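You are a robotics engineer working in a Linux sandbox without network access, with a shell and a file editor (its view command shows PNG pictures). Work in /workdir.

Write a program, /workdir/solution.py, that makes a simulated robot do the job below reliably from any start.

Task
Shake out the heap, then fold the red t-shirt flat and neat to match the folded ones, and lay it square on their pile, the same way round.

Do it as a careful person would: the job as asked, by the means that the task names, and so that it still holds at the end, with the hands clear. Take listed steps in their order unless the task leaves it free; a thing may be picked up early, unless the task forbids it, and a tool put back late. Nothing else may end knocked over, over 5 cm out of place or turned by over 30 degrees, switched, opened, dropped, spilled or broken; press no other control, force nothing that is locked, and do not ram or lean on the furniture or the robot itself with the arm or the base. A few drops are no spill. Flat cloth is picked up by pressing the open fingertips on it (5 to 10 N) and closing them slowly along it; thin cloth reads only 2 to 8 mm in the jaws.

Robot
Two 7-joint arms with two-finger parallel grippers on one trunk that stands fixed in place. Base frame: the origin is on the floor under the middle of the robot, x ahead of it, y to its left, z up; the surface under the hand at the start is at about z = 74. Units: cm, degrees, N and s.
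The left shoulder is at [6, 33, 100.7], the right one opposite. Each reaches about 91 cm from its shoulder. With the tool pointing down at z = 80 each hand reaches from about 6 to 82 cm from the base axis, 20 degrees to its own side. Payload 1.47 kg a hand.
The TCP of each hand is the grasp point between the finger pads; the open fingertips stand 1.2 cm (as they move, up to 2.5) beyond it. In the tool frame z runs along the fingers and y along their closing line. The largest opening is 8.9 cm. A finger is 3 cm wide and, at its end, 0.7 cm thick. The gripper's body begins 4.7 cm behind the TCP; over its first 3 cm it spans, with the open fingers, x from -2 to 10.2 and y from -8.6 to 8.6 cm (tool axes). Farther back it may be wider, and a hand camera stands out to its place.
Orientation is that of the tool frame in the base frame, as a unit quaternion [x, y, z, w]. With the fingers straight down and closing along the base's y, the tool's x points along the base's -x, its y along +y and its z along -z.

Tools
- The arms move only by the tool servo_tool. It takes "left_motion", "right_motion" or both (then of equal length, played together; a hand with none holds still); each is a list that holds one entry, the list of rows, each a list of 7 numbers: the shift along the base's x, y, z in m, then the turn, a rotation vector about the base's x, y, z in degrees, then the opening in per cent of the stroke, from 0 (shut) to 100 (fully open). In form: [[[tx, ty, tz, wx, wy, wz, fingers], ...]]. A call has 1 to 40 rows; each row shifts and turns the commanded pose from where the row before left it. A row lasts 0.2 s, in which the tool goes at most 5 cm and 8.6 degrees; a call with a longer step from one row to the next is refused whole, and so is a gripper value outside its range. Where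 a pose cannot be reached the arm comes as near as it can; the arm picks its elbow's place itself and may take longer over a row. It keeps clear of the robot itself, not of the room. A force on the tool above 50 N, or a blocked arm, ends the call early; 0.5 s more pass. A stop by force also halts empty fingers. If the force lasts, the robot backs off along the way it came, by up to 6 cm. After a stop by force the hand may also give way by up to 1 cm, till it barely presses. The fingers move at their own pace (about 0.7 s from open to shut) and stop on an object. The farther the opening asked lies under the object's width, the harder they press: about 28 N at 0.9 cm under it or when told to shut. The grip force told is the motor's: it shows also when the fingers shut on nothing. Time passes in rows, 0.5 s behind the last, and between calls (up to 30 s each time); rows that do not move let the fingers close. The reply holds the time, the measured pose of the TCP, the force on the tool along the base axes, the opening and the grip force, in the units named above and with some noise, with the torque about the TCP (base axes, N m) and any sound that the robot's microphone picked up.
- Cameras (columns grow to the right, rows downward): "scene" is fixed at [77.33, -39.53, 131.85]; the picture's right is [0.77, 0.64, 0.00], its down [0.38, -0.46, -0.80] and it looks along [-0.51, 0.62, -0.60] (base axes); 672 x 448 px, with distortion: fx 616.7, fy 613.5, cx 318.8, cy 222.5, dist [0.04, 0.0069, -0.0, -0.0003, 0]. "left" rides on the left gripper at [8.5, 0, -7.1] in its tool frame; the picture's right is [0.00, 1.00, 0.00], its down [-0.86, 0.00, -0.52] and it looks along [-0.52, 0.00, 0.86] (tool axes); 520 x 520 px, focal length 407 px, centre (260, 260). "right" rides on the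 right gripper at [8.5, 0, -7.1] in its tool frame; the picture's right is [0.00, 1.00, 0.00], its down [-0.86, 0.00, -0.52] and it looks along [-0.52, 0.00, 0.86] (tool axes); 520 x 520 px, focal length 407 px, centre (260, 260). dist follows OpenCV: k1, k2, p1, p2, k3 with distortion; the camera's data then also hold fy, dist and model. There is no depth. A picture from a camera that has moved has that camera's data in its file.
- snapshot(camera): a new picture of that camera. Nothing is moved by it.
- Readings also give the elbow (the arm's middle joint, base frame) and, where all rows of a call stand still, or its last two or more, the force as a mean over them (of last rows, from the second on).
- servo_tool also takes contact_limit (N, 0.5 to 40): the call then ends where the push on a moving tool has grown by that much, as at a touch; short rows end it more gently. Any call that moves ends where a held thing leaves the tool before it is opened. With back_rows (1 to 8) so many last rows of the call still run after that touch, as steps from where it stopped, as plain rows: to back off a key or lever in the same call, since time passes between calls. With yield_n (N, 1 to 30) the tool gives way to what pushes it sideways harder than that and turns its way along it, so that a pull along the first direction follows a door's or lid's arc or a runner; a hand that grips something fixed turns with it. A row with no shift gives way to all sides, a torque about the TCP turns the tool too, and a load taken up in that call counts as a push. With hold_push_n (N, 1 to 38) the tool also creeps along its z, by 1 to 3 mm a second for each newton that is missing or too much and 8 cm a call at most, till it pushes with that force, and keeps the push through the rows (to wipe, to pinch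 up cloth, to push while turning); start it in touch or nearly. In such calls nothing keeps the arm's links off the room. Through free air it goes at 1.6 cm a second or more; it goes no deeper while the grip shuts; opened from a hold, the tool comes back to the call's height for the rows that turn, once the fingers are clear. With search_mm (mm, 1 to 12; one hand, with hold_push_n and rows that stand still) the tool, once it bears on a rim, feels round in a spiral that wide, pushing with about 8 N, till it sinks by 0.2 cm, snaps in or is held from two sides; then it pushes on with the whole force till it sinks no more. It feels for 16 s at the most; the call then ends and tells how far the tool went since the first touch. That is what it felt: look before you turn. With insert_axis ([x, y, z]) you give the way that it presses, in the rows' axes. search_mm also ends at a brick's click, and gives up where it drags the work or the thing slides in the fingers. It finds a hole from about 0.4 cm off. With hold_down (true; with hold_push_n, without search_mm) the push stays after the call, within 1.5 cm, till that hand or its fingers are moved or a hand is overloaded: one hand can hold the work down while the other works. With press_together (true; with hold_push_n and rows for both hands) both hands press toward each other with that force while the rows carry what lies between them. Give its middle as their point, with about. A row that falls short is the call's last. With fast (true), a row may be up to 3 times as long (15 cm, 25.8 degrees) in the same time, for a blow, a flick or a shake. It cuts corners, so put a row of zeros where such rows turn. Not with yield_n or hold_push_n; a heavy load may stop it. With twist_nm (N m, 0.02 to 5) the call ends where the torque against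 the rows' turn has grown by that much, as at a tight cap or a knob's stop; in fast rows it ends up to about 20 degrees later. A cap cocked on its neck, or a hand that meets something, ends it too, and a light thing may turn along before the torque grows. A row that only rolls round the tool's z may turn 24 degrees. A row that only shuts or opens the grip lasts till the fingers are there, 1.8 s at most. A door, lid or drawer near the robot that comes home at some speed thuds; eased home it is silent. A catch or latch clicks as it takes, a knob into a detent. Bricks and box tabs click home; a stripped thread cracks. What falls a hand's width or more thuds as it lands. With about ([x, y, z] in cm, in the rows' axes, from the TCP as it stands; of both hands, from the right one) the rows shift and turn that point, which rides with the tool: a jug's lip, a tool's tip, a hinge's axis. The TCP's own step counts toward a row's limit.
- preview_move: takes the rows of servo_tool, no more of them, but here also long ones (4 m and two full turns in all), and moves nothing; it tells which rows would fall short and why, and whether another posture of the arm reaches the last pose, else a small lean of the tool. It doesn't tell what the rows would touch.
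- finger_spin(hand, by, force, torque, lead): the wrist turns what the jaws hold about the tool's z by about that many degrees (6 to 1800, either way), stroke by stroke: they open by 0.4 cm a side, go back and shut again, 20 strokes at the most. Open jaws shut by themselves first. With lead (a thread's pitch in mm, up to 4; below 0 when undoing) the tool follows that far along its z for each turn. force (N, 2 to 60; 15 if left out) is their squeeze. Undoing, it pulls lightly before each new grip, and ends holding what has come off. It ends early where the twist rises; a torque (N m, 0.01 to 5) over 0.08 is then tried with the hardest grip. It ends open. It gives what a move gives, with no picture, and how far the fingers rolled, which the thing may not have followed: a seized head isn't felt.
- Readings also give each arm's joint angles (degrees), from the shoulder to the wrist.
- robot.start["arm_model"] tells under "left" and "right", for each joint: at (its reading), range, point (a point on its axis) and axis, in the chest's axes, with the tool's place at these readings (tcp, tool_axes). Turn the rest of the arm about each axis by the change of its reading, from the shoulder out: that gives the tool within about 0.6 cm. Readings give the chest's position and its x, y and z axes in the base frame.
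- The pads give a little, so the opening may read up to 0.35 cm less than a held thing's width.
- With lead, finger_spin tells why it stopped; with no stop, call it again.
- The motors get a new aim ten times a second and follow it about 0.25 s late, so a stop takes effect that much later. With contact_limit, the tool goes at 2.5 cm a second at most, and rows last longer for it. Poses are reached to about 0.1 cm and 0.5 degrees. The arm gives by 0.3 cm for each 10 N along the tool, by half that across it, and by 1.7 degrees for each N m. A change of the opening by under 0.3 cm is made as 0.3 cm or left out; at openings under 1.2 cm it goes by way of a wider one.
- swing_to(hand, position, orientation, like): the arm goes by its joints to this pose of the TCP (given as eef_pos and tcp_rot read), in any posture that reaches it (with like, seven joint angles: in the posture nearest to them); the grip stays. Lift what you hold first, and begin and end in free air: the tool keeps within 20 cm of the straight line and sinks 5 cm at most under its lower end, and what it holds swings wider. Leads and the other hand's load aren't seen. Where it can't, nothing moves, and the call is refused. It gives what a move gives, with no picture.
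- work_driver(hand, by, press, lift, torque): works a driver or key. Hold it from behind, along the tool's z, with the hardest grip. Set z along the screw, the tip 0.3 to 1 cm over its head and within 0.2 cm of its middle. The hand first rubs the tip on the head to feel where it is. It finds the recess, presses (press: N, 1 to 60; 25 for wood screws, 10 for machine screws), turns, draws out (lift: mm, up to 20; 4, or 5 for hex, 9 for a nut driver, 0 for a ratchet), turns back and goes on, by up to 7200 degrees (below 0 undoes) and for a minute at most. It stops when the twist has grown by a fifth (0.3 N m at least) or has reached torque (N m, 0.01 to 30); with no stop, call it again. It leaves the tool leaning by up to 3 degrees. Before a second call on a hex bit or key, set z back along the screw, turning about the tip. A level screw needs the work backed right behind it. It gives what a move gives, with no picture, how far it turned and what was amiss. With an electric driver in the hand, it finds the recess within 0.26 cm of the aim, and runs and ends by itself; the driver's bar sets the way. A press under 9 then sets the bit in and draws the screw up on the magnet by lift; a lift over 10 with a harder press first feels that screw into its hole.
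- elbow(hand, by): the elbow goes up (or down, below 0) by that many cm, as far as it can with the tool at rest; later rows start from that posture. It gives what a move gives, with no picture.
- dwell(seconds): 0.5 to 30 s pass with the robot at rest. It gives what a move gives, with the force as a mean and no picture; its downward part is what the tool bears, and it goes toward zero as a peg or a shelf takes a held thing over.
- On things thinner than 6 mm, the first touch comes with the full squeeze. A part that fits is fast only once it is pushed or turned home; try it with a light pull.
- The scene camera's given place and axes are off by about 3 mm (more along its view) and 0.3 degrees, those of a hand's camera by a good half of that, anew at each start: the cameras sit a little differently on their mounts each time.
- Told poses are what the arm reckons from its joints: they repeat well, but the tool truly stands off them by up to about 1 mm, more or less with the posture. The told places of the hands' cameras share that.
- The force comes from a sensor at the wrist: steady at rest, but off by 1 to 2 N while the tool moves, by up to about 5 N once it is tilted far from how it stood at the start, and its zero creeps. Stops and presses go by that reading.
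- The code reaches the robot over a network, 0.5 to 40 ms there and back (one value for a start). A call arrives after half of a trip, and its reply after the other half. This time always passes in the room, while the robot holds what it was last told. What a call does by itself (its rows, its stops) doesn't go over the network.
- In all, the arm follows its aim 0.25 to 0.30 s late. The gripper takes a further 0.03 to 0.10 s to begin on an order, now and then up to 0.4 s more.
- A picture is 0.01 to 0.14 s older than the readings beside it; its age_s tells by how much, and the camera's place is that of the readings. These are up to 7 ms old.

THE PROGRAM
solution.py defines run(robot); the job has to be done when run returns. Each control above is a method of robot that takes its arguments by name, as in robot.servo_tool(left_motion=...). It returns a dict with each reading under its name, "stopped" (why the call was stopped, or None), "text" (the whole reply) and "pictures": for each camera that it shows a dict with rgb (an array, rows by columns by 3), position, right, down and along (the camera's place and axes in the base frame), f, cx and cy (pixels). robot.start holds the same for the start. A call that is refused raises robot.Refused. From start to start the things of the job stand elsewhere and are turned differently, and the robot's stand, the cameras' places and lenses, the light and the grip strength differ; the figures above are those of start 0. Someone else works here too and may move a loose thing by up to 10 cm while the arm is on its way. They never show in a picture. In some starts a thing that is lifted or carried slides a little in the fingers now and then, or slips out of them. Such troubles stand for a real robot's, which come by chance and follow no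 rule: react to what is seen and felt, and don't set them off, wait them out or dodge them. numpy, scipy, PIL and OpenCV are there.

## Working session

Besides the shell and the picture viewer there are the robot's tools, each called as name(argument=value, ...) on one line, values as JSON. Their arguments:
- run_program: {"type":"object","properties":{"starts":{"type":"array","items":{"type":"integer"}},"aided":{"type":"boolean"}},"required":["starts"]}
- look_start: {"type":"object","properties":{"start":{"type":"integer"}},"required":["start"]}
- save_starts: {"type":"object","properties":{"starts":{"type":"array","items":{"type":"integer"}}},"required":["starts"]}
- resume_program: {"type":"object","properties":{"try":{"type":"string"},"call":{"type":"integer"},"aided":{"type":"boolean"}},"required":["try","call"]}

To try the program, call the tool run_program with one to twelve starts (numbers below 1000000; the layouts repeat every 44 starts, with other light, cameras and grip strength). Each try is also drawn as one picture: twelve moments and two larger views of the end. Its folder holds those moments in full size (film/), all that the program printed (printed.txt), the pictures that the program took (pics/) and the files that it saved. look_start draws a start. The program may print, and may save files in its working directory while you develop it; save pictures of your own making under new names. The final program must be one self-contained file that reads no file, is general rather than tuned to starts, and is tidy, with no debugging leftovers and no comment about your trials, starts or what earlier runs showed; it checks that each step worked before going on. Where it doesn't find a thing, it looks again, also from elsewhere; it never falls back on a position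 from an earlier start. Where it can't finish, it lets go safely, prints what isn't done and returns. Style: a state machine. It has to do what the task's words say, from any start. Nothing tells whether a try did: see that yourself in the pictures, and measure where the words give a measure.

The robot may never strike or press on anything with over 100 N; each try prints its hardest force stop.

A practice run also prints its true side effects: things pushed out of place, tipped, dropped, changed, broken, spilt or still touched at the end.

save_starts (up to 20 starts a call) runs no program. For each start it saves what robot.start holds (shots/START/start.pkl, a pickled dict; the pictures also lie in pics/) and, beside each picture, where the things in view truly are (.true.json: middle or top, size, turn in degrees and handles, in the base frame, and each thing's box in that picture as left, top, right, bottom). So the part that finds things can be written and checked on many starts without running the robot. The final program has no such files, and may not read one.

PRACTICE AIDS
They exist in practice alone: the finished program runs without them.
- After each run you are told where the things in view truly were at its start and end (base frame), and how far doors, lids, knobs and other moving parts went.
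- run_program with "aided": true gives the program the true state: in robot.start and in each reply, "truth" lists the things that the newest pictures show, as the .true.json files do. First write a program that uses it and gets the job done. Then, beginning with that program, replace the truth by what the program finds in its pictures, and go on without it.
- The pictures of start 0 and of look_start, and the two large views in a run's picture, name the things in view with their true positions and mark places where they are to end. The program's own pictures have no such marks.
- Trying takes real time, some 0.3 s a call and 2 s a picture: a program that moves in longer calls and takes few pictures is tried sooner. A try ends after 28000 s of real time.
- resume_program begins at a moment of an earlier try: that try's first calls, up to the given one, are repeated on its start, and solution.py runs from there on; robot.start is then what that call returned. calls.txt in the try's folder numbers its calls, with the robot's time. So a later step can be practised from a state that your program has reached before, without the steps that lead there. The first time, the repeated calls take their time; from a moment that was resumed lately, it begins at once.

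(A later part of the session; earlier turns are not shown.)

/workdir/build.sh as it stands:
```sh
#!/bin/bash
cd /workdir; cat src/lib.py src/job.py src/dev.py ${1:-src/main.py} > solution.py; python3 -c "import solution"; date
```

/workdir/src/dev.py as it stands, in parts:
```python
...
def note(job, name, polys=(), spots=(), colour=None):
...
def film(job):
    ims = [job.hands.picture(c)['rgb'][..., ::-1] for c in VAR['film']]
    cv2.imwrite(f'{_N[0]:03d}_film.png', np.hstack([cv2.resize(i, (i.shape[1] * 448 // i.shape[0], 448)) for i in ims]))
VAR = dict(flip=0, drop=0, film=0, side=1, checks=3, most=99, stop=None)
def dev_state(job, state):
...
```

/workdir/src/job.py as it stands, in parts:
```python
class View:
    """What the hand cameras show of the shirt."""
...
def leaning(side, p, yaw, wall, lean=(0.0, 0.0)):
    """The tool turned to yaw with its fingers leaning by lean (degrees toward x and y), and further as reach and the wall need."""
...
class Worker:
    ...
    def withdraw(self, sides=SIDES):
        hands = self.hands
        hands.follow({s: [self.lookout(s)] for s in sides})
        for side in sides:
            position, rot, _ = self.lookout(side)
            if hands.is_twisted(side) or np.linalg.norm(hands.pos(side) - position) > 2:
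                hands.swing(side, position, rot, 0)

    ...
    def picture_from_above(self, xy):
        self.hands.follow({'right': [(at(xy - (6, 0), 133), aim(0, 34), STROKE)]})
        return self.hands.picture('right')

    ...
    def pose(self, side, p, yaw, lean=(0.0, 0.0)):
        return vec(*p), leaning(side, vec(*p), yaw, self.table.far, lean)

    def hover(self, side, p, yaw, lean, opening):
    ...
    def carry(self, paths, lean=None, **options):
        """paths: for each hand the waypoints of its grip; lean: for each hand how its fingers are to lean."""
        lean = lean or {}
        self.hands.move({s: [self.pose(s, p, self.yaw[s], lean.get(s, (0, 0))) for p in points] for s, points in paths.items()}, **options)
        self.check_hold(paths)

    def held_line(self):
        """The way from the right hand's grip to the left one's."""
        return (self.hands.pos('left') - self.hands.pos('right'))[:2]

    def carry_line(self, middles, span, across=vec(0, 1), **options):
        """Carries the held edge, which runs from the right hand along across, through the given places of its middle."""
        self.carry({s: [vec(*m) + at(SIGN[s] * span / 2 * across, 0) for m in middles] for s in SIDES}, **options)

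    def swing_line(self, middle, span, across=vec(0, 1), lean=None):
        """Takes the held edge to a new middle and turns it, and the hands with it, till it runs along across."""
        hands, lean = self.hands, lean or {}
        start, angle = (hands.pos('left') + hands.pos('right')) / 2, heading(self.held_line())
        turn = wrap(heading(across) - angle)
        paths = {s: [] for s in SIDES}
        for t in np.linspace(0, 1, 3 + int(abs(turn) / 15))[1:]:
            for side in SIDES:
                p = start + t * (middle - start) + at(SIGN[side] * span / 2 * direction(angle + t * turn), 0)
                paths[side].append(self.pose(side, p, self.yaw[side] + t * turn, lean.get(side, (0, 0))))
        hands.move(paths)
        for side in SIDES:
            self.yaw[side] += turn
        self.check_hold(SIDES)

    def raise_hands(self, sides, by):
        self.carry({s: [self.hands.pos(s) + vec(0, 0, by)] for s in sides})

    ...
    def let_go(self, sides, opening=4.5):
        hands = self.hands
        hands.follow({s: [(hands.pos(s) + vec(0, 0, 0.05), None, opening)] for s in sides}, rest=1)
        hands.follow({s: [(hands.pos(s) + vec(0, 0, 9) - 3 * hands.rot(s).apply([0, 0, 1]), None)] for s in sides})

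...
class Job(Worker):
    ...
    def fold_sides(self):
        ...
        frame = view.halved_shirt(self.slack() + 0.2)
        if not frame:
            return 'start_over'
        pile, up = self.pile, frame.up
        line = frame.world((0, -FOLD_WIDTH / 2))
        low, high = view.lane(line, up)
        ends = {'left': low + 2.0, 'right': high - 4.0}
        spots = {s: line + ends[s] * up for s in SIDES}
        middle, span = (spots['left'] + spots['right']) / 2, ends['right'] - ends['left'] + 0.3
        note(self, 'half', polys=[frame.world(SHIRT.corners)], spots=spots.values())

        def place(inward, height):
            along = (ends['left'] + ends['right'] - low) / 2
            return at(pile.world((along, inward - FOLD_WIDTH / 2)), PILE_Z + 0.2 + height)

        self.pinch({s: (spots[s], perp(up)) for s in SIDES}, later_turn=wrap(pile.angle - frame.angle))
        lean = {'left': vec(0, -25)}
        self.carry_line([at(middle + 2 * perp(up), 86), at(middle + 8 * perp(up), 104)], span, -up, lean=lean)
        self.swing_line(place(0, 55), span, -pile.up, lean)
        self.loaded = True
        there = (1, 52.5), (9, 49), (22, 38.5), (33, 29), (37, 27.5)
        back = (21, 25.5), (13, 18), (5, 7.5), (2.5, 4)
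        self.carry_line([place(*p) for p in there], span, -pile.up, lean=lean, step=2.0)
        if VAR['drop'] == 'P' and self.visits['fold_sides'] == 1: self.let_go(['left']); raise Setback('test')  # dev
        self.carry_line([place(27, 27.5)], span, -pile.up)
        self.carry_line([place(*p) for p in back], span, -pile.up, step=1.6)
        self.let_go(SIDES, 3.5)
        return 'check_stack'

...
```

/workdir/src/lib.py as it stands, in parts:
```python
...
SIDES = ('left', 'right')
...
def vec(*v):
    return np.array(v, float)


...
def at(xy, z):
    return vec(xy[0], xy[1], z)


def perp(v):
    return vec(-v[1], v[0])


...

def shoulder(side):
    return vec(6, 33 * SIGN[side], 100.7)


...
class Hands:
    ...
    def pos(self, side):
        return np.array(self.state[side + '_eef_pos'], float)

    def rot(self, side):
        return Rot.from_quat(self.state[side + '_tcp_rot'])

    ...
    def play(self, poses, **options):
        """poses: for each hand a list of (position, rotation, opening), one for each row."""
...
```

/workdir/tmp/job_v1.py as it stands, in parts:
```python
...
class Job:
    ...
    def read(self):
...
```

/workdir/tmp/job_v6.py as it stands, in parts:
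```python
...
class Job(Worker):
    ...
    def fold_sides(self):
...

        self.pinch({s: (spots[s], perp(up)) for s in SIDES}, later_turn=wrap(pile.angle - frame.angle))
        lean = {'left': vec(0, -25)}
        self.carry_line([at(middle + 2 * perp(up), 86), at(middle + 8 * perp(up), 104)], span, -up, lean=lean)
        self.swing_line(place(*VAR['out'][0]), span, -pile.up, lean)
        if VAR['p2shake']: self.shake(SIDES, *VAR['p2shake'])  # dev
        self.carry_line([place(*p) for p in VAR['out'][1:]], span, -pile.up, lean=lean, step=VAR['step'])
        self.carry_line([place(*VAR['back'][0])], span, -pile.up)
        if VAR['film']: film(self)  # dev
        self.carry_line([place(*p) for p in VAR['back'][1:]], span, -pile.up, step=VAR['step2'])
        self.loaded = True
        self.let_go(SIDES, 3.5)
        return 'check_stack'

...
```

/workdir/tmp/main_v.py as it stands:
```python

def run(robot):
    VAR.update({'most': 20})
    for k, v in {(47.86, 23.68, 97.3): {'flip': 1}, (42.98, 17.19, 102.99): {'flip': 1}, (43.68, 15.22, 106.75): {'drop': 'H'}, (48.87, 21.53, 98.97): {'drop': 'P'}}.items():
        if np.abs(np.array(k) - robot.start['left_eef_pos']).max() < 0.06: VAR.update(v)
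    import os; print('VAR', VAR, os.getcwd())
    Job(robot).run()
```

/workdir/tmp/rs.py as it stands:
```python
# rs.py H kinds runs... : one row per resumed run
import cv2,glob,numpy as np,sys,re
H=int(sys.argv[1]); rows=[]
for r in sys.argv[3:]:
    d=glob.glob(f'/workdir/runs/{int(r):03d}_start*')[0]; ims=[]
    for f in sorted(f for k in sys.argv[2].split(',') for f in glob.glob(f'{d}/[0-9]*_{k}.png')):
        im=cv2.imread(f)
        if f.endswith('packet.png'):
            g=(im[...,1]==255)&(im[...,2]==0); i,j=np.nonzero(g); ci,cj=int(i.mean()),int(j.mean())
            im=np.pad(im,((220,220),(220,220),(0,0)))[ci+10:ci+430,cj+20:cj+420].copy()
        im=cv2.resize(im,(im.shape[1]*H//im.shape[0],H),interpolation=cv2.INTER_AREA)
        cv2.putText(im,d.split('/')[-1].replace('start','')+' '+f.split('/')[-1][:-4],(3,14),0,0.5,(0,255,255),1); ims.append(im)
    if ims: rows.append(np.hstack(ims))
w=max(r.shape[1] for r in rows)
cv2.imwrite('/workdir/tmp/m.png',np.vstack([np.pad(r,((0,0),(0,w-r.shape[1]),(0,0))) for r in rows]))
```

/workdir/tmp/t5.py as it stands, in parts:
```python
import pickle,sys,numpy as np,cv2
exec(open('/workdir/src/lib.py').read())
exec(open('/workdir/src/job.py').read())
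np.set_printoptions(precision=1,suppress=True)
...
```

View /workdir/tmp/m.png

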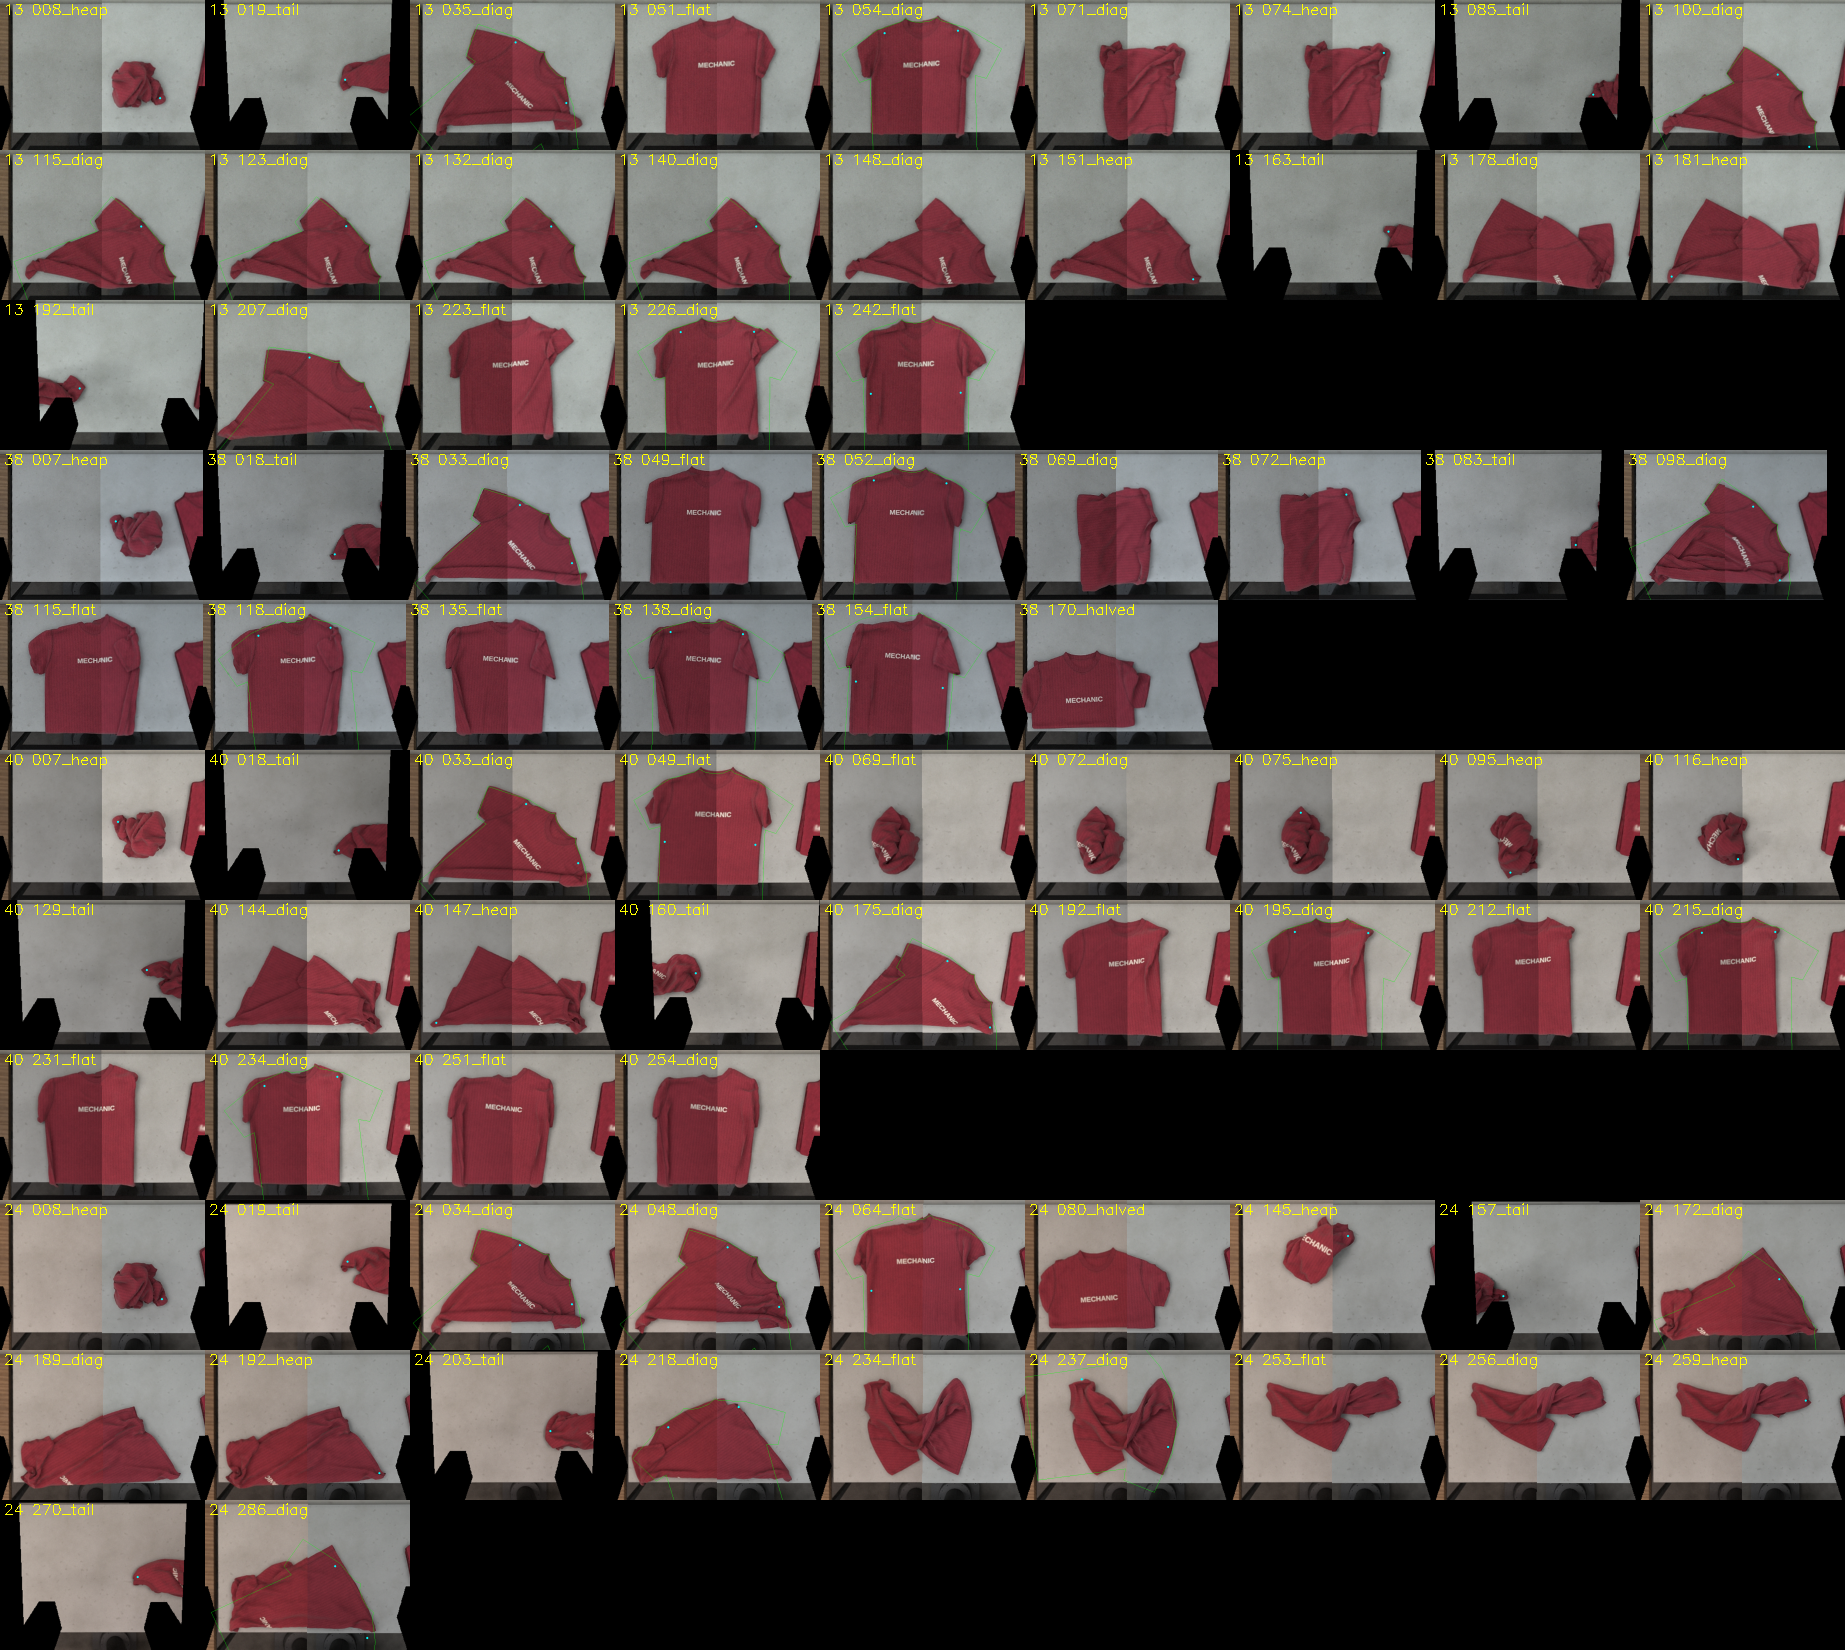

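```bash
cd /workdir && FLOW=1 python3 tmp/sheet.py 017 scene1,halved 300 2000 0 2 16 37 20 30; grep -A12 "STATE spread" runs/026_start24/log.txt | head -30 | cut -c1-220 | grep -v "^==\|snap"; grep -B8 "SETBACK in spread a move" runs/026_start24/log.txt | cut -c1-260
```

```text
STATE spread
#32 servo n=10  t=70.8 (+2.5, wall 3/644) 
     l [ 46.9  31.  133.1] F[-0.1  0.7 -0.5] w8.89 j[  8 -30  -2 101  -5  70   6] e[ -4  35 129]
     r [ 46.9  -7.  132.9] F[ 0.3  0.6 -0.1] w8.89 j[ 13 -13  25  84 -19  76  38] e[  3 -31 130]
fit [60.7 -9.7] -47 171
collar [ 60.  -10.2] -50 share 1.0 print 27.9375
#35 swing n=0  t=73.3 (+2.5, wall 1/648) 
     l [70.2  8.  94.1] F[0.  0.  0.1] w8.89 j[21 39  1 68 -1 64 62] e[ 27  25 120]
  stance left [70.1  8. ] 40 0
#36 swing n=0  t=75.2 (+1.9, wall 1/649) 
--
STATE spread
#46 servo n=8  t=100.0 (+2.9, wall 2/860) 
     l [ 46.8  31.1 133.2] F[-0.3  0.4 -0.4] w8.89 j[ 18 -31  -8 101 -11  70  10] e[ -4  37 128]
     r [ 46.7  -7.  133. ] F[ 0.   0.4 -0.1] w8.89 j[ 11 -14  26  85 -18  76  38] e[  3 -31 130]
fit [ 59.5 -11. ] -50 174
collar [ 58.8 -11.3] -50 share 1.0 print 26.0625
#49 swing n=0  t=102.2 (+2.2, wall 2/863) 
     l [69.1  6.8 94.2] F[0.2 0.4 0.5] w8.89 j[22 38  0 71  0 63 62] e[ 26  24 121]
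  stance left [69.1  6.7] 40 0
#50 swing n=0  t=104.0 (+1.8, wall 1/864) 
--
STATE spread
#170 servo n=10  t=357.9 (+2.6, wall 2/2438) 
     r [ 42.9 -16.1  76.5] F[-2.1 -0.2  7.9] w5.03 j[ 20  11   4 142  -2  26 -14] e[ 16 -29 128]
#39 servo n=5 {'hold_push_n': 7.0, 'insert_axis': [0, 0, -1]} t=86.0 (+7.7, wall 91/759) 
     l [70.2  8.1 76.7] F[-0.8  1.1  6.8] w0.9 j[21 58  1 62 -1 60 62] e[ 32  23 112]
     r [ 42.9 -16.1  76.7] F[-0.8  0.3  6.3] w0.31 j[ 20  11   4 143  -2  26 -14] e[ 16 -29 129]
#40 servo n=2  t=87.3 (+1.3, wall 14/772) STOP stopped in row 2 (left hand): the held thing left the tool; the commanded pose is now the measured one
     l [70.1  8.  85.1] F[-0.1  0.3 -0.2] w0.0 j[21 46  0 71  0 57 62] e[ 29  24 117]
     r [ 42.8 -16.2  85.4] F[ 0.   0.4 -0.2] w0.31 j[ 20  -2   5 140   0  43 -16] e[ 10 -31 130]
     TEXT stopped in row 2 (left hand): the held thing left the tool; the commanded pose is now the measured one
SETBACK in spread a move was cut short
```

View /workdir/tmp/m.png

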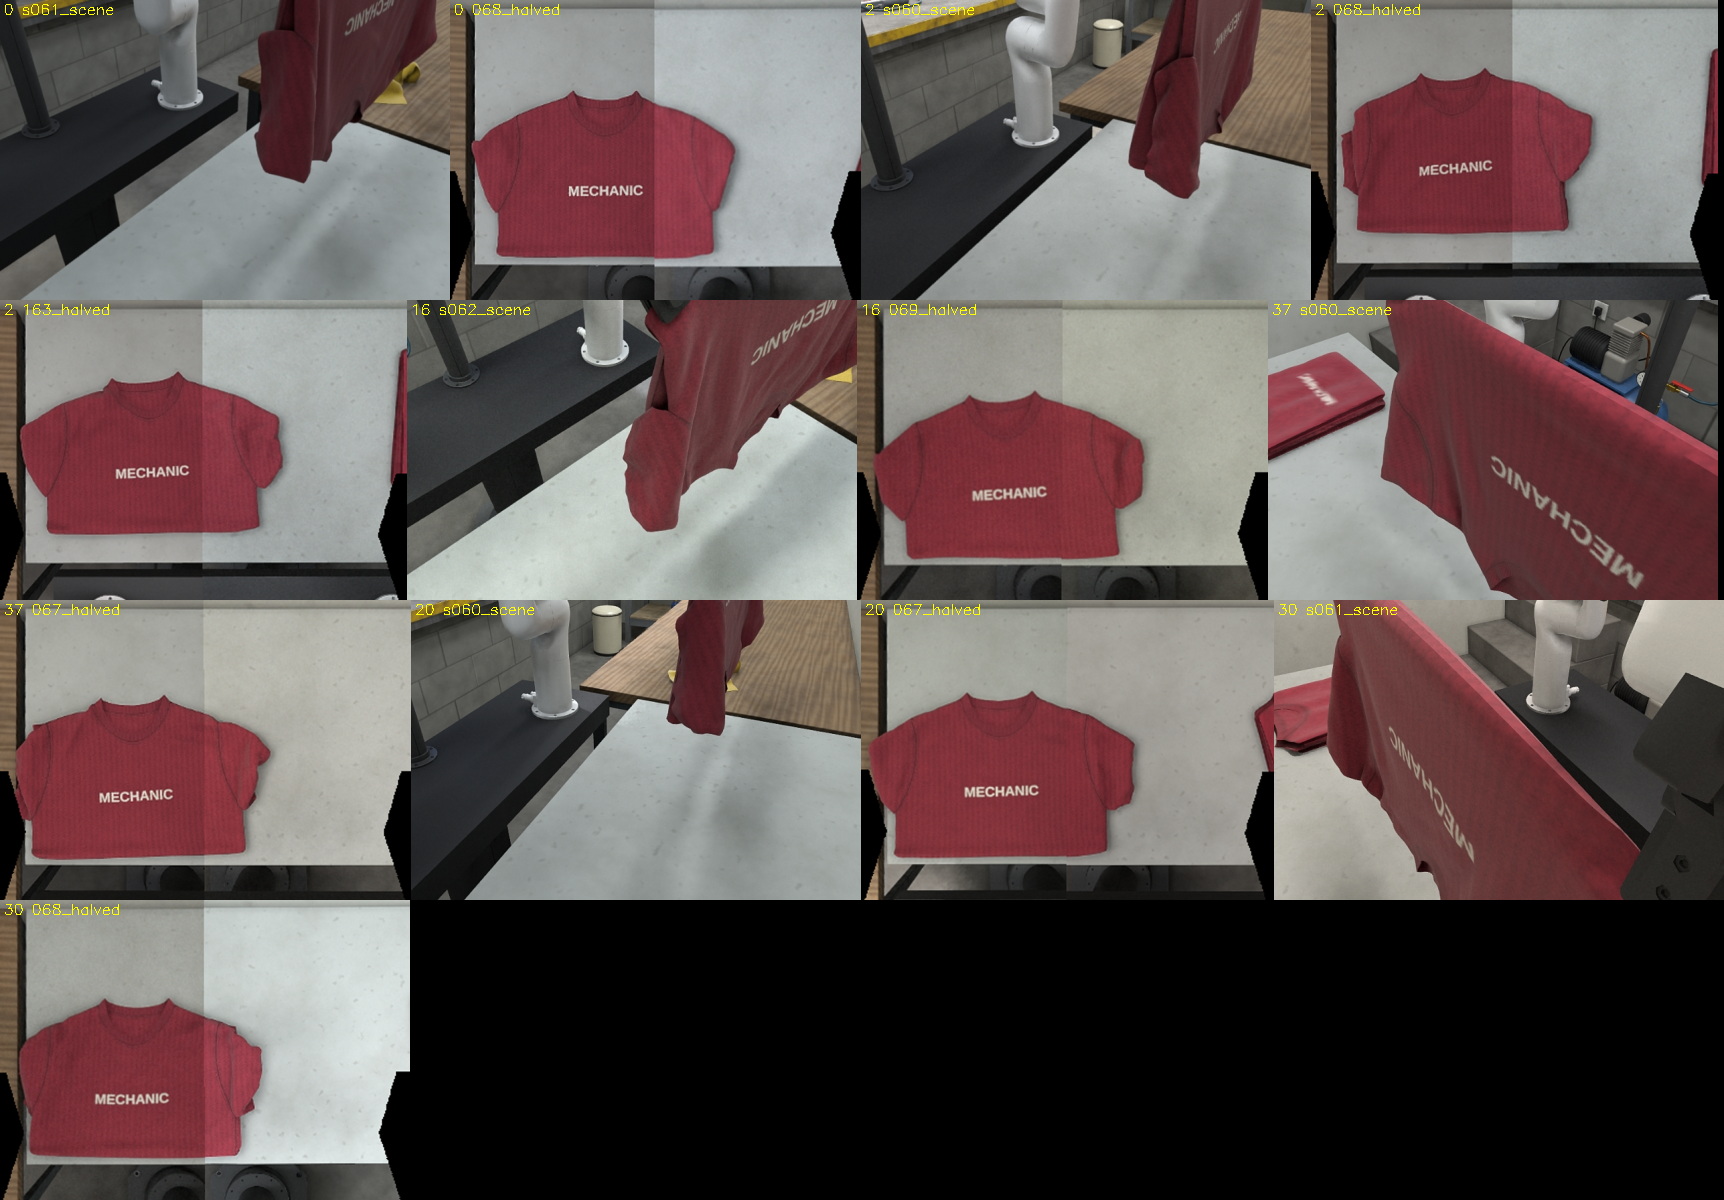

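```bash
cd /workdir && python3 - <<'E'
s=open('/workdir/src/job.py').read()
s=s.replace("""        self.loaded = True
        there""","""        if VAR['wag']: wag(self, perp(pile.up))  # dev
        if VAR['peek']: return peek(self, span, lean)  # dev
        self.loaded = True
        there""")
open('/workdir/src/job.py','w').write(s)
d=open('/workdir/src/dev.py').read()
d=d.replace("VAR = dict(","""def wag(job, way):
    h = job.hands
    h.play({s: [(h.pos(s) + at(a * way, b), h.rot(s), 0.0) for a, b in VAR['wag']] for s in SIDES}, fast=True)
def peek(job, span, lean):
    job.swing_line(vec(48, -24, 133), span, vec(-1, 0), lean)
    job.carry_line([(48, -16, 126), (48, 20, 79)], span, vec(-1, 0), step=3.0)
    job.let_go(SIDES)
    job.withdraw(['left'])
    job.view = View([job.picture_from_above(vec(48, 0))], job.table, None)
    note(job, 'flap')
    return 'done'
VAR = dict(wag=0, peek=0, """)
open('/workdir/src/dev.py','w').write(d)
E
python3 tmp/mkres.py "dict(stop='return_pile',checks=1,peek=1)" "[('026_start7','fold_sides',0,dict()),('026_start7','fold_sides',0,dict(wag=[(0,14),(0,0)]*4+[(0,0)]*2)),('026_start7','fold_sides',0,dict(wag=[(12,0),(0,0)]*4+[(0,0)]*4))]" && ./build.sh tmp/main_v.py
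```

```text
27 026_start7 84
28 026_start7 84
29 026_start7 84
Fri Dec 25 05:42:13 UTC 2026
```

resume_program(try="026_start7", call=84)

```text
start 7: the program ran to its end; ended at 221 s after 18 calls; force stops 0; side effects: shirt pile was pushed out of place; picture: runs/027_start7/film.png
truly, at the start (base frame, cm): red work t-shirt middle [47.3, -8.2, 78.4], its own corners (two of the hem, then the upper outer ends) [[56.7, -7.5, 74.3], [46.3, -10.1, 74.2], [55.4, 4.3, 75.2], [54.2, -14.2, 74.1]], the middle of its top edge [36.4, -5.1, 74.4], 12% lying open; folded red t-shirt middle [51.8, -49.0, 76.9], turned -79.0 degrees; folded red t-shirt middle [53.1, -47.6, 74.9], turned -82.0 degrees
truly, at the end (base frame, cm): red work t-shirt middle [48.8, 6.9, 75.3], its own corners (two of the hem, then the upper outer ends) [[58.8, -12.8, 75.9], [63.2, 13.9, 75.2], [56.0, 2.7, 75.1], [52.7, -14.7, 74.1]], the middle of its top edge [66.6, 13.1, 74.2], 33% lying open
H [62.8 23.3] 0 skew -0.4 length 36.1 sides [-24.6  23.7]
```

resume_program(try="026_start7", call=84)

```text
start 7: the program ran to its end; ended at 224 s after 19 calls; force stops 0; side effects: shirt pile was pushed out of place; picture: runs/028_start7/film.png
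truly, at the start (base frame, cm): red work t-shirt middle [47.3, -8.2, 78.4], its own corners (two of the hem, then the upper outer ends) [[56.7, -7.5, 74.3], [46.3, -10.1, 74.2], [55.4, 4.3, 75.2], [54.2, -14.2, 74.1]], the middle of its top edge [36.4, -5.1, 74.4], 12% lying open; folded red t-shirt middle [51.8, -49.0, 76.9], turned -79.0 degrees; folded red t-shirt middle [53.1, -47.6, 74.9], turned -82.0 degrees
truly, at the end (base frame, cm): red work t-shirt middle [48.8, 6.8, 75.3], its own corners (two of the hem, then the upper outer ends) [[58.1, -12.6, 76.0], [63.0, 13.8, 74.9], [56.2, 2.2, 75.5], [52.8, -12.7, 74.1]], the middle of its top edge [67.8, 12.4, 74.2], 33% lying open
H [62.8 23.4] 0 skew -0.5 length 36.1 sides [-24.6  23.6]
```

resume_program(try="026_start7", call=84)

```text
start 7: the program ran to its end; ended at 232 s after 19 calls; force stops 0; side effects: shirt pile was pushed out of place; picture: runs/029_start7/film.png
truly, at the start (base frame, cm): red work t-shirt middle [47.3, -8.2, 78.4], its own corners (two of the hem, then the upper outer ends) [[56.7, -7.5, 74.3], [46.3, -10.1, 74.2], [55.4, 4.3, 75.2], [54.2, -14.2, 74.1]], the middle of its top edge [36.4, -5.1, 74.4], 12% lying open; folded red t-shirt middle [51.8, -49.0, 76.9], turned -79.0 degrees; folded red t-shirt middle [53.1, -47.6, 74.9], turned -82.0 degrees
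truly, at the end (base frame, cm): red work t-shirt middle [49.3, 7.1, 75.3], its own corners (two of the hem, then the upper outer ends) [[55.7, -12.5, 77.0], [62.4, 14.7, 76.3], [56.2, 2.6, 75.0], [54.4, -16.1, 74.1]], the middle of its top edge [66.3, 13.5, 74.5], 34% lying open
H [62.8 23.4] 0 skew -0.5 length 36.1 sides [-24.6  23.6]
```

```bash
cd /workdir && python3 - <<'E'
import cv2,glob,numpy as np
ims=[cv2.imread(glob.glob('runs/026_start7/*_half.png')[0])[:,100:700]]+[cv2.imread(glob.glob(f'runs/0{r}_start7/*_flap.png')[0])[:,200:700] for r in (27,28,29)]
cv2.imwrite('tmp/m.png',cv2.resize(np.hstack(ims),None,fx=0.9,fy=0.9,interpolation=cv2.INTER_AREA))
E
```

```text
(no output)
```

View /workdir/tmp/m.png

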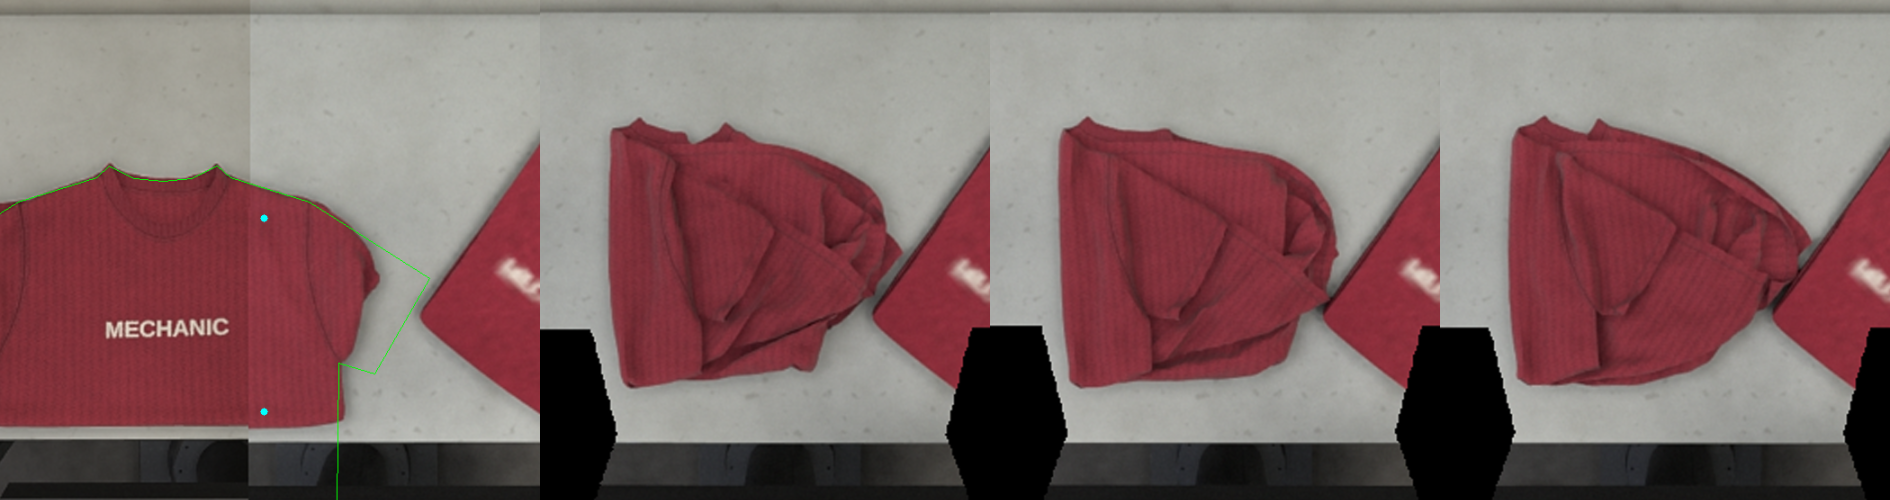

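```bash
cd /workdir && python3 - <<'E'
s=open('/workdir/src/job.py').read()
s=s.replace("""        if VAR['wag']: wag(self, perp(pile.up))  # dev
        if VAR['peek']: return peek(self, span, lean)  # dev
""","")
s=s.replace("""        self.carry_line([place(*p) for p in there]""","""        there, back = VAR.get('there', there), VAR.get('back', back)  # dev
        self.carry_line([place(*p) for p in there]""")
s=s.replace("""        self.carry_line([place(*p) for p in back], span, -pile.up, step=1.6)""","""        if VAR['film']: film(self)  # dev
        if VAR['peek']: return peek(self, place, span, pile)  # dev
        self.carry_line([place(*p) for p in back], span, -pile.up, step=1.6)""")
open('/workdir/src/job.py','w').write(s)
d=open('/workdir/src/dev.py').read()
i=d.index("def wag"); j=d.index("VAR = dict(")
d=d[:i]+'''def peek(job, place, span, pile):
    for k, p in enumerate(VAR['peek']):
        job.carry_line([place(*q) for q in p], span, -pile.up, step=1.6); film(job)
    job.let_go(SIDES, 3.5)
    return 'check_stack'
'''+d[j:]
open('/workdir/src/dev.py','w').write(d)
E
python3 tmp/mkres.py "dict(stop='return_pile',checks=1,film=['scene','left','right'])" "[('026_start7','fold_sides',0,dict(peek=[[(21,25.5),(17,22)],[(13,18)],[(9,13)],[(5,7.5),(2.5,4)]]))]" && ./build.sh tmp/main_v.py
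```

```text
30 026_start7 84
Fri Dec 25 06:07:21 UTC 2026
```

resume_program(try="026_start7", call=84, aided=true)

```text
start 7: the program ran to its end; ended at 248 s after 41 calls; force stops 0; side effects: shirt pile was pushed out of place; picture: runs/030_start7/film.png
truly, at the start (base frame, cm): red work t-shirt middle [47.3, -8.2, 78.4], its own corners (two of the hem, then the upper outer ends) [[56.7, -7.5, 74.3], [46.3, -10.1, 74.2], [55.4, 4.3, 75.2], [54.2, -14.2, 74.1]], the middle of its top edge [36.4, -5.1, 74.4], 12% lying open; folded red t-shirt middle [51.8, -49.0, 76.9], turned -79.0 degrees; folded red t-shirt middle [53.1, -47.6, 74.9], turned -82.0 degrees
truly, at the end (base frame, cm): red work t-shirt middle [45.8, -31.0, 79.3], its own corners (two of the hem, then the upper outer ends) [[53.3, -37.7, 78.1], [54.6, -42.3, 78.1], [52.9, -33.0, 78.9], [45.4, -38.4, 78.0]], the middle of its top edge [61.1, -42.1, 78.1], 29% lying open
H [62.8 23.3] 0 skew -0.5 length 36.1 sides [-24.6  23.7]
near [-18.3 -19.1 -18.4 -18.4] far [15.9 17.4 17.4 15.4] right [-13.4 -14.4 -13.4] left [12.8 13.6 13.3] top 83.1
over 0.0 chest [-1.5  0.3] 0.3
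```

```bash
cd /workdir && python3 - <<'E'
import cv2,glob,numpy as np
fs=sorted(glob.glob('runs/030_start7/[0-9]*_film.png'))
ims=[cv2.resize(cv2.imread(f),None,fx=0.75,fy=0.75,interpolation=cv2.INTER_AREA) for f in fs[:4]]
cv2.imwrite('tmp/m.png',np.vstack(ims))
E
```

```text
(no output)
```

View /workdir/tmp/m.png

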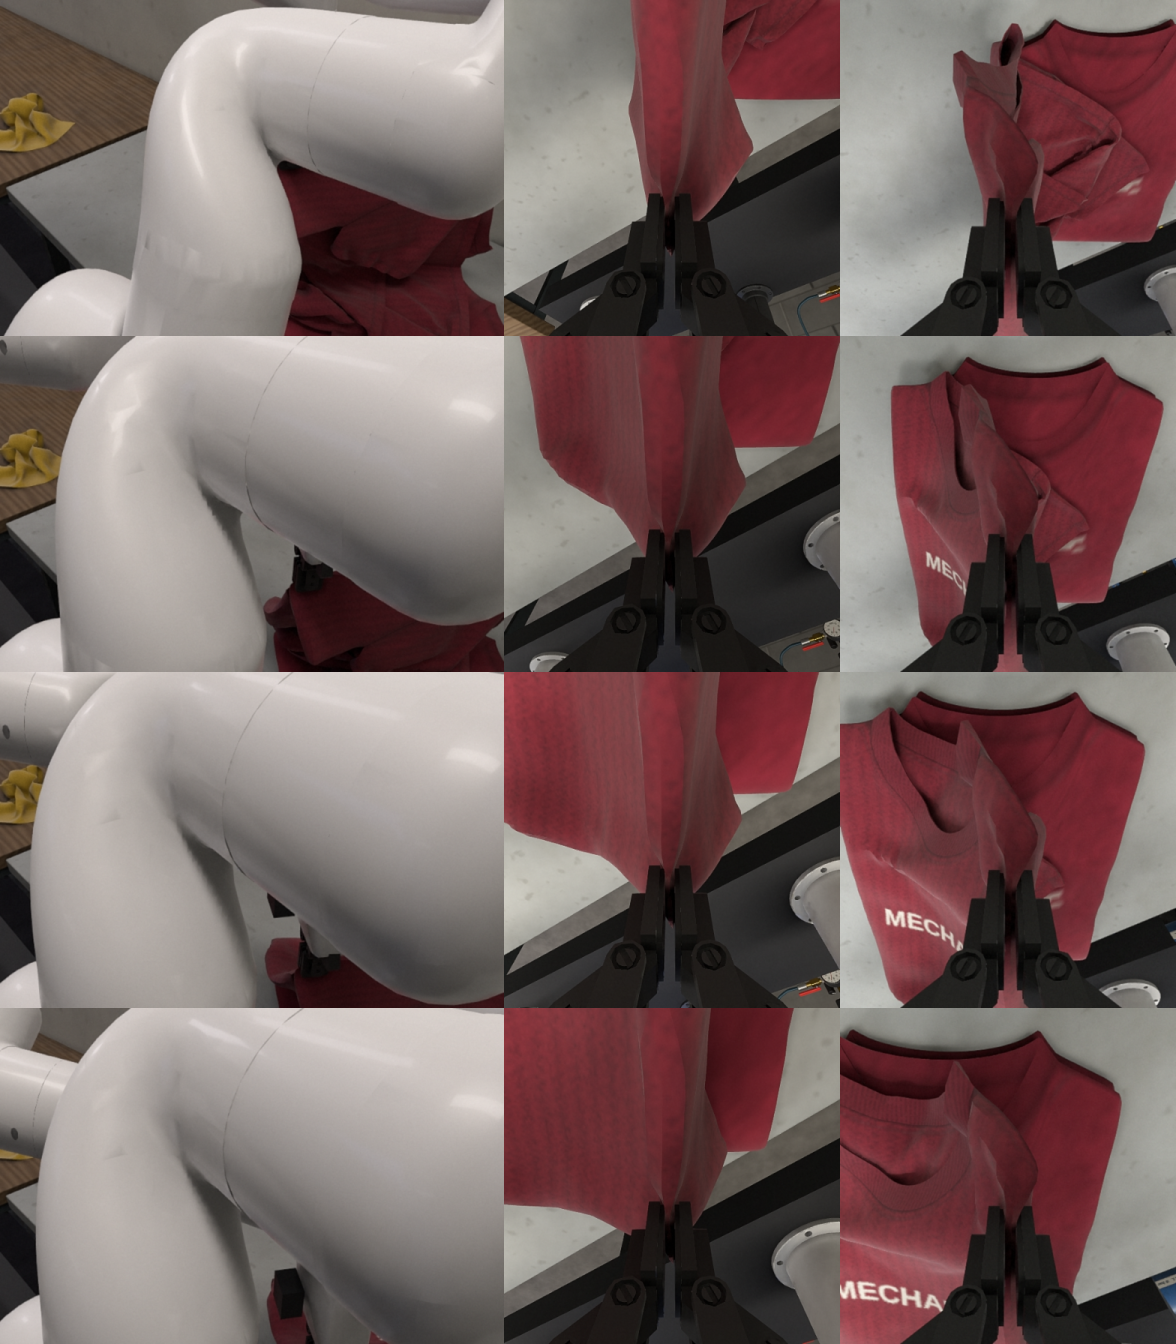

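```bash
cd /workdir && python3 - <<'E'
s=open('/workdir/src/job.py').read()
s=s.replace("""        return vec(*p), leaning(side, vec(*p), yaw, self.table.far, lean)
""","""        \"\"\"The pose that has the fingertips where those of an upright hand at p are.\"\"\"
        rot = leaning(side, vec(*p), yaw, self.table.far, lean)
        return vec(*p) - tip_shift(rot), rot

    def grip(self, side):
        return self.hands.pos(side) + tip_shift(self.hands.rot(side))
""")
s=s.replace("return (self.hands.pos('left') - self.hands.pos('right'))[:2]","return (self.grip('left') - self.grip('right'))[:2]")
s=s.replace("start, angle = (hands.pos('left') + hands.pos('right')) / 2,","start, angle = (self.grip('left') + self.grip('right')) / 2,")
s=s.replace("self.carry({s: [self.hands.pos(s) + vec(0, 0, by)] for s in sides})","self.carry({s: [self.grip(s) + vec(0, 0, by)] for s in sides})")
s=s.replace("ends['right'] - ends['left'] + 0.3","ends['right'] - ends['left'] + VAR['extra']")
s=s.replace("""        self.swing_line(place(0, 55)""","""        if VAR['high']: self.carry_line([at(middle + 4 * perp(up), 122)], span, -up, lean=lean)  # dev
        self.swing_line(place(0, 55)""")
open('/workdir/src/job.py','w').write(s)
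l=open('/workdir/src/lib.py').read()
l=l.replace("def shoulder(side):",'''def tip_shift(rot):
    """How far a lean of the tool moves what its fingertips hold."""
    return 2.0 * (rot.apply([0, 0, 1]) + (0, 0, 1))


def shoulder(side):''')
open('/workdir/src/lib.py','w').write(l)
d=open('/workdir/src/dev.py').read()
d=d.replace("wag=0,","extra=0.3, high=0,")
open('/workdir/src/dev.py','w').write(d)
E
grep -A14 "STATE fold_sides" runs/030_start7/log.txt | tail -3 | cut -c1-150; sed -n '/STATE fold_sides/,$p' runs/030_start7/log.txt | grep "^     [lr]" | sed -n 9,22p | cut -c1-110
python3 tmp/mkres.py "dict(stop='return_pile',checks=1,film=['left','right'])" "[('026_start7','fold_sides',0,dict()),('026_start7','fold_sides',0,dict(extra=1.5,high=1))]" && ./build.sh tmp/main_v.py
```

```text
#89 swing n=0  t=189.8 (+1.7, wall 1/4) 
     r [55.5  1.3 94.2] F[ 0.2 -0.4 -0.2] w8.88 j[35 27 -1 85  0 68 34] e[ 21 -23 124]
  stance right [55.5  9.3] 0 0
     l [28.4  9.2 77. ] F[1.2 0.  6.2] w0.48 j[105  -5 -62 161 -40  18  82] e[ 10  32 130]
     r [55.6  9.5 77. ] F[ 0.4 -0.1  6.7] w0.63 j[40 49  0 78 -1 53 41] e[ 25 -16 116]
     l [ 28.6  17.5 103.8] F[ 1.4 -0.2 -0.7] w0.48 j[ 78 -73 -39 150 -24  76  58] e[  3  60 113]
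     r [ 55.5  17.1 103.4] F[-0.7 -1.2 -0.7] w0.48 j[44 31  2 70 -1 58 46] e[ 20 -19 123]
     l [ 26.5 -34.6 132.9] F[ 1.4 -0.5 -1.2] w0.44 j[108  23 -53  64  40  48  19] e[  6  18 126]
     r [ 48.5 -50.4 132.8] F[-0.3  0.  -1. ] w0.48 j[  8  -5 -27  67  -3  96  15] e[  8 -35 130]
     l [ 48.1  -4.7 105.3] F[ 0.5 -0.9 -0.4] w0.44 j[ 91  10 -61 102  34  64 -17] e[ 10  25 129]
     r [ 69.9 -20.7 105.3] F[-0.2 -0.5 -0.8] w0.48 j[ 20  27 -14  71   7  71  42] e[ 23 -28 125]
     l [ 42.4 -12.7 105.4] F[ 0.7 -0.5 -0.6] w0.44 j[ 88  31 -55  73  26  88   2] e[ 11  15 124]
     r [ 64.3 -28.6 105.4] F[-0.3 -0.3 -0.9] w0.48 j[ 15  23 -15  73   6  85  36] e[ 22 -30 126]
     l [ 36.5 -20.9  99.9] F[ 0.3 -0.5  0. ] w0.44 j[ 92  40 -51  69  30  85  10] e[  9  12 121]
     r [ 58.4 -36.7 100. ] F[ 0.1 -0.1 -0.8] w0.48 j[ 13  10 -18 100   3  71  29] e[ 16 -32 129]
     l [ 34.1 -24.1  95.9] F[ 0.3 -0.7 -0.4] w0.44 j[ 93  44 -48  69  31  81  12] e[  9  10 120]
     r [ 55.9 -40.   95.8] F[-0.2 -0.1 -0.8] w0.48 j[ 10   7 -19 110   3  63  25] e[ 15 -33 129]
31 026_start7 84
32 026_start7 84
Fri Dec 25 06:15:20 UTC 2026
```

resume_program(try="026_start7", call=84, aided=true)

```text
start 7: the program ran to its end; ended at 241 s after 25 calls; force stops 0; side effects: shirt pile was pushed out of place; picture: runs/031_start7/film.png
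truly, at the start (base frame, cm): red work t-shirt middle [47.3, -8.2, 78.4], its own corners (two of the hem, then the upper outer ends) [[56.7, -7.5, 74.3], [46.3, -10.1, 74.2], [55.4, 4.3, 75.2], [54.2, -14.2, 74.1]], the middle of its top edge [36.4, -5.1, 74.4], 12% lying open; folded red t-shirt middle [51.8, -49.0, 76.9], turned -79.0 degrees; folded red t-shirt middle [53.1, -47.6, 74.9], turned -82.0 degrees
truly, at the end (base frame, cm): red work t-shirt middle [46.0, -30.6, 79.4], its own corners (two of the hem, then the upper outer ends) [[53.8, -37.6, 78.3], [54.8, -42.3, 78.2], [54.2, -32.0, 79.2], [45.0, -38.2, 78.0]], the middle of its top edge [61.3, -41.7, 78.1], 28% lying open
H [62.8 23.4] 0 skew -0.5 length 36.1 sides [-24.6  23.6]
near [-19.  -19.5 -18.8 -18.1] far [15.8 16.8 17.3 15.4] right [-12.9 -13.6 -13.2] left [12.9 13.6 13.2] top 83.4
over 0.0 chest [-1.9  0.9] 1.6
```

resume_program(try="026_start7", call=84, aided=true)

```text
start 7: the program ran to its end; ended at 235 s after 25 calls; force stops 0; side effects: shirt pile was pushed out of place; picture: runs/032_start7/film.png
truly, at the start (base frame, cm): red work t-shirt middle [47.3, -8.2, 78.4], its own corners (two of the hem, then the upper outer ends) [[56.7, -7.5, 74.3], [46.3, -10.1, 74.2], [55.4, 4.3, 75.2], [54.2, -14.2, 74.1]], the middle of its top edge [36.4, -5.1, 74.4], 12% lying open; folded red t-shirt middle [51.8, -49.0, 76.9], turned -79.0 degrees; folded red t-shirt middle [53.1, -47.6, 74.9], turned -82.0 degrees
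truly, at the end (base frame, cm): red work t-shirt middle [46.0, -30.7, 79.4], its own corners (two of the hem, then the upper outer ends) [[52.5, -36.6, 78.3], [54.6, -42.2, 78.1], [53.4, -32.7, 79.2], [46.1, -36.6, 78.0]], the middle of its top edge [61.3, -42.1, 78.1], 29% lying open
H [62.8 23.4] 0 skew -0.5 length 36.1 sides [-24.6  23.6]
near [-18.4 -19.4 -18.4 -18.4] far [15.8 17.  17.6 15.8] right [-12.9 -14.2 -13.8] left [12.7 14.3 13.9] top 84.1
over 0.0 chest [-1.7 -0.1] 0.1
```

```bash
cd /workdir && python3 tmp/rs.py 300 film,packet,side 31 32; sed -n '/STATE fold_sides/,$p' runs/032_start7/log.txt | grep "^     [lr]" | sed -n 9,24p | cut -c1-60 | paste - -
```

```text
     l [28.5  9.2 76.9] F[0.6 0.7 8.3] w0.48 j[103  -5 -59 1	     r [55.7  9.5 77. ] F[ 0.3 -1.3  6.8] w0.59 j[40 49  0 7
     l [ 27.8  18.4 103.5] F[ 2.6 -0.4 -1. ] w0.48 j[ 75 -75	     r [ 55.4  16.8 103.2] F[-2.1 -1.  -1.2] w0.48 j[44 30  
     l [ 28.   14.1 121.9] F[ 3.5 -0.6 -0.9] w0.48 j[ 87 -54	     r [ 55.3  12.5 121.8] F[-3.7 -1.5 -1. ] w0.48 j[42 15  
     l [ 25.7 -32.6 131.8] F[ 5.  -2.6 -2. ] w0.44 j[106  13	     r [ 48.1 -50.6 132.7] F[-3.6  2.8 -1.2] w0.48 j[ 10  -9
     l [ 47.9  -3.4 105.2] F[ 1.7 -1.7 -0.4] w0.44 j[ 79   5	     r [ 70.3 -20.8 105.4] F[-1.4  0.4 -0.5] w0.48 j[ 24  28
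     l [ 41.9 -12.4 105.5] F[ 2.1 -0.5  0.1] w0.44 j[ 85  28	     r [ 64.7 -28.9 105.3] F[-1.1  0.9 -0.9] w0.48 j[ 19  24
     l [ 27.5 -32.1  81.9] F[ 2.4 -1.1  1.2] w0.44 j[ 92  56	     r [ 50.3 -48.9  82. ] F[-1.5  1.   0.4] w0.48 j[  6  14
     l [ 27.3 -32.1  81.9] F[-0.2 -0.8 -0.1] w3.51 j[ 93  56	     r [ 50.4 -48.9  82. ] F[ 0.  -0.4 -0.3] w3.48 j[  6  15
```

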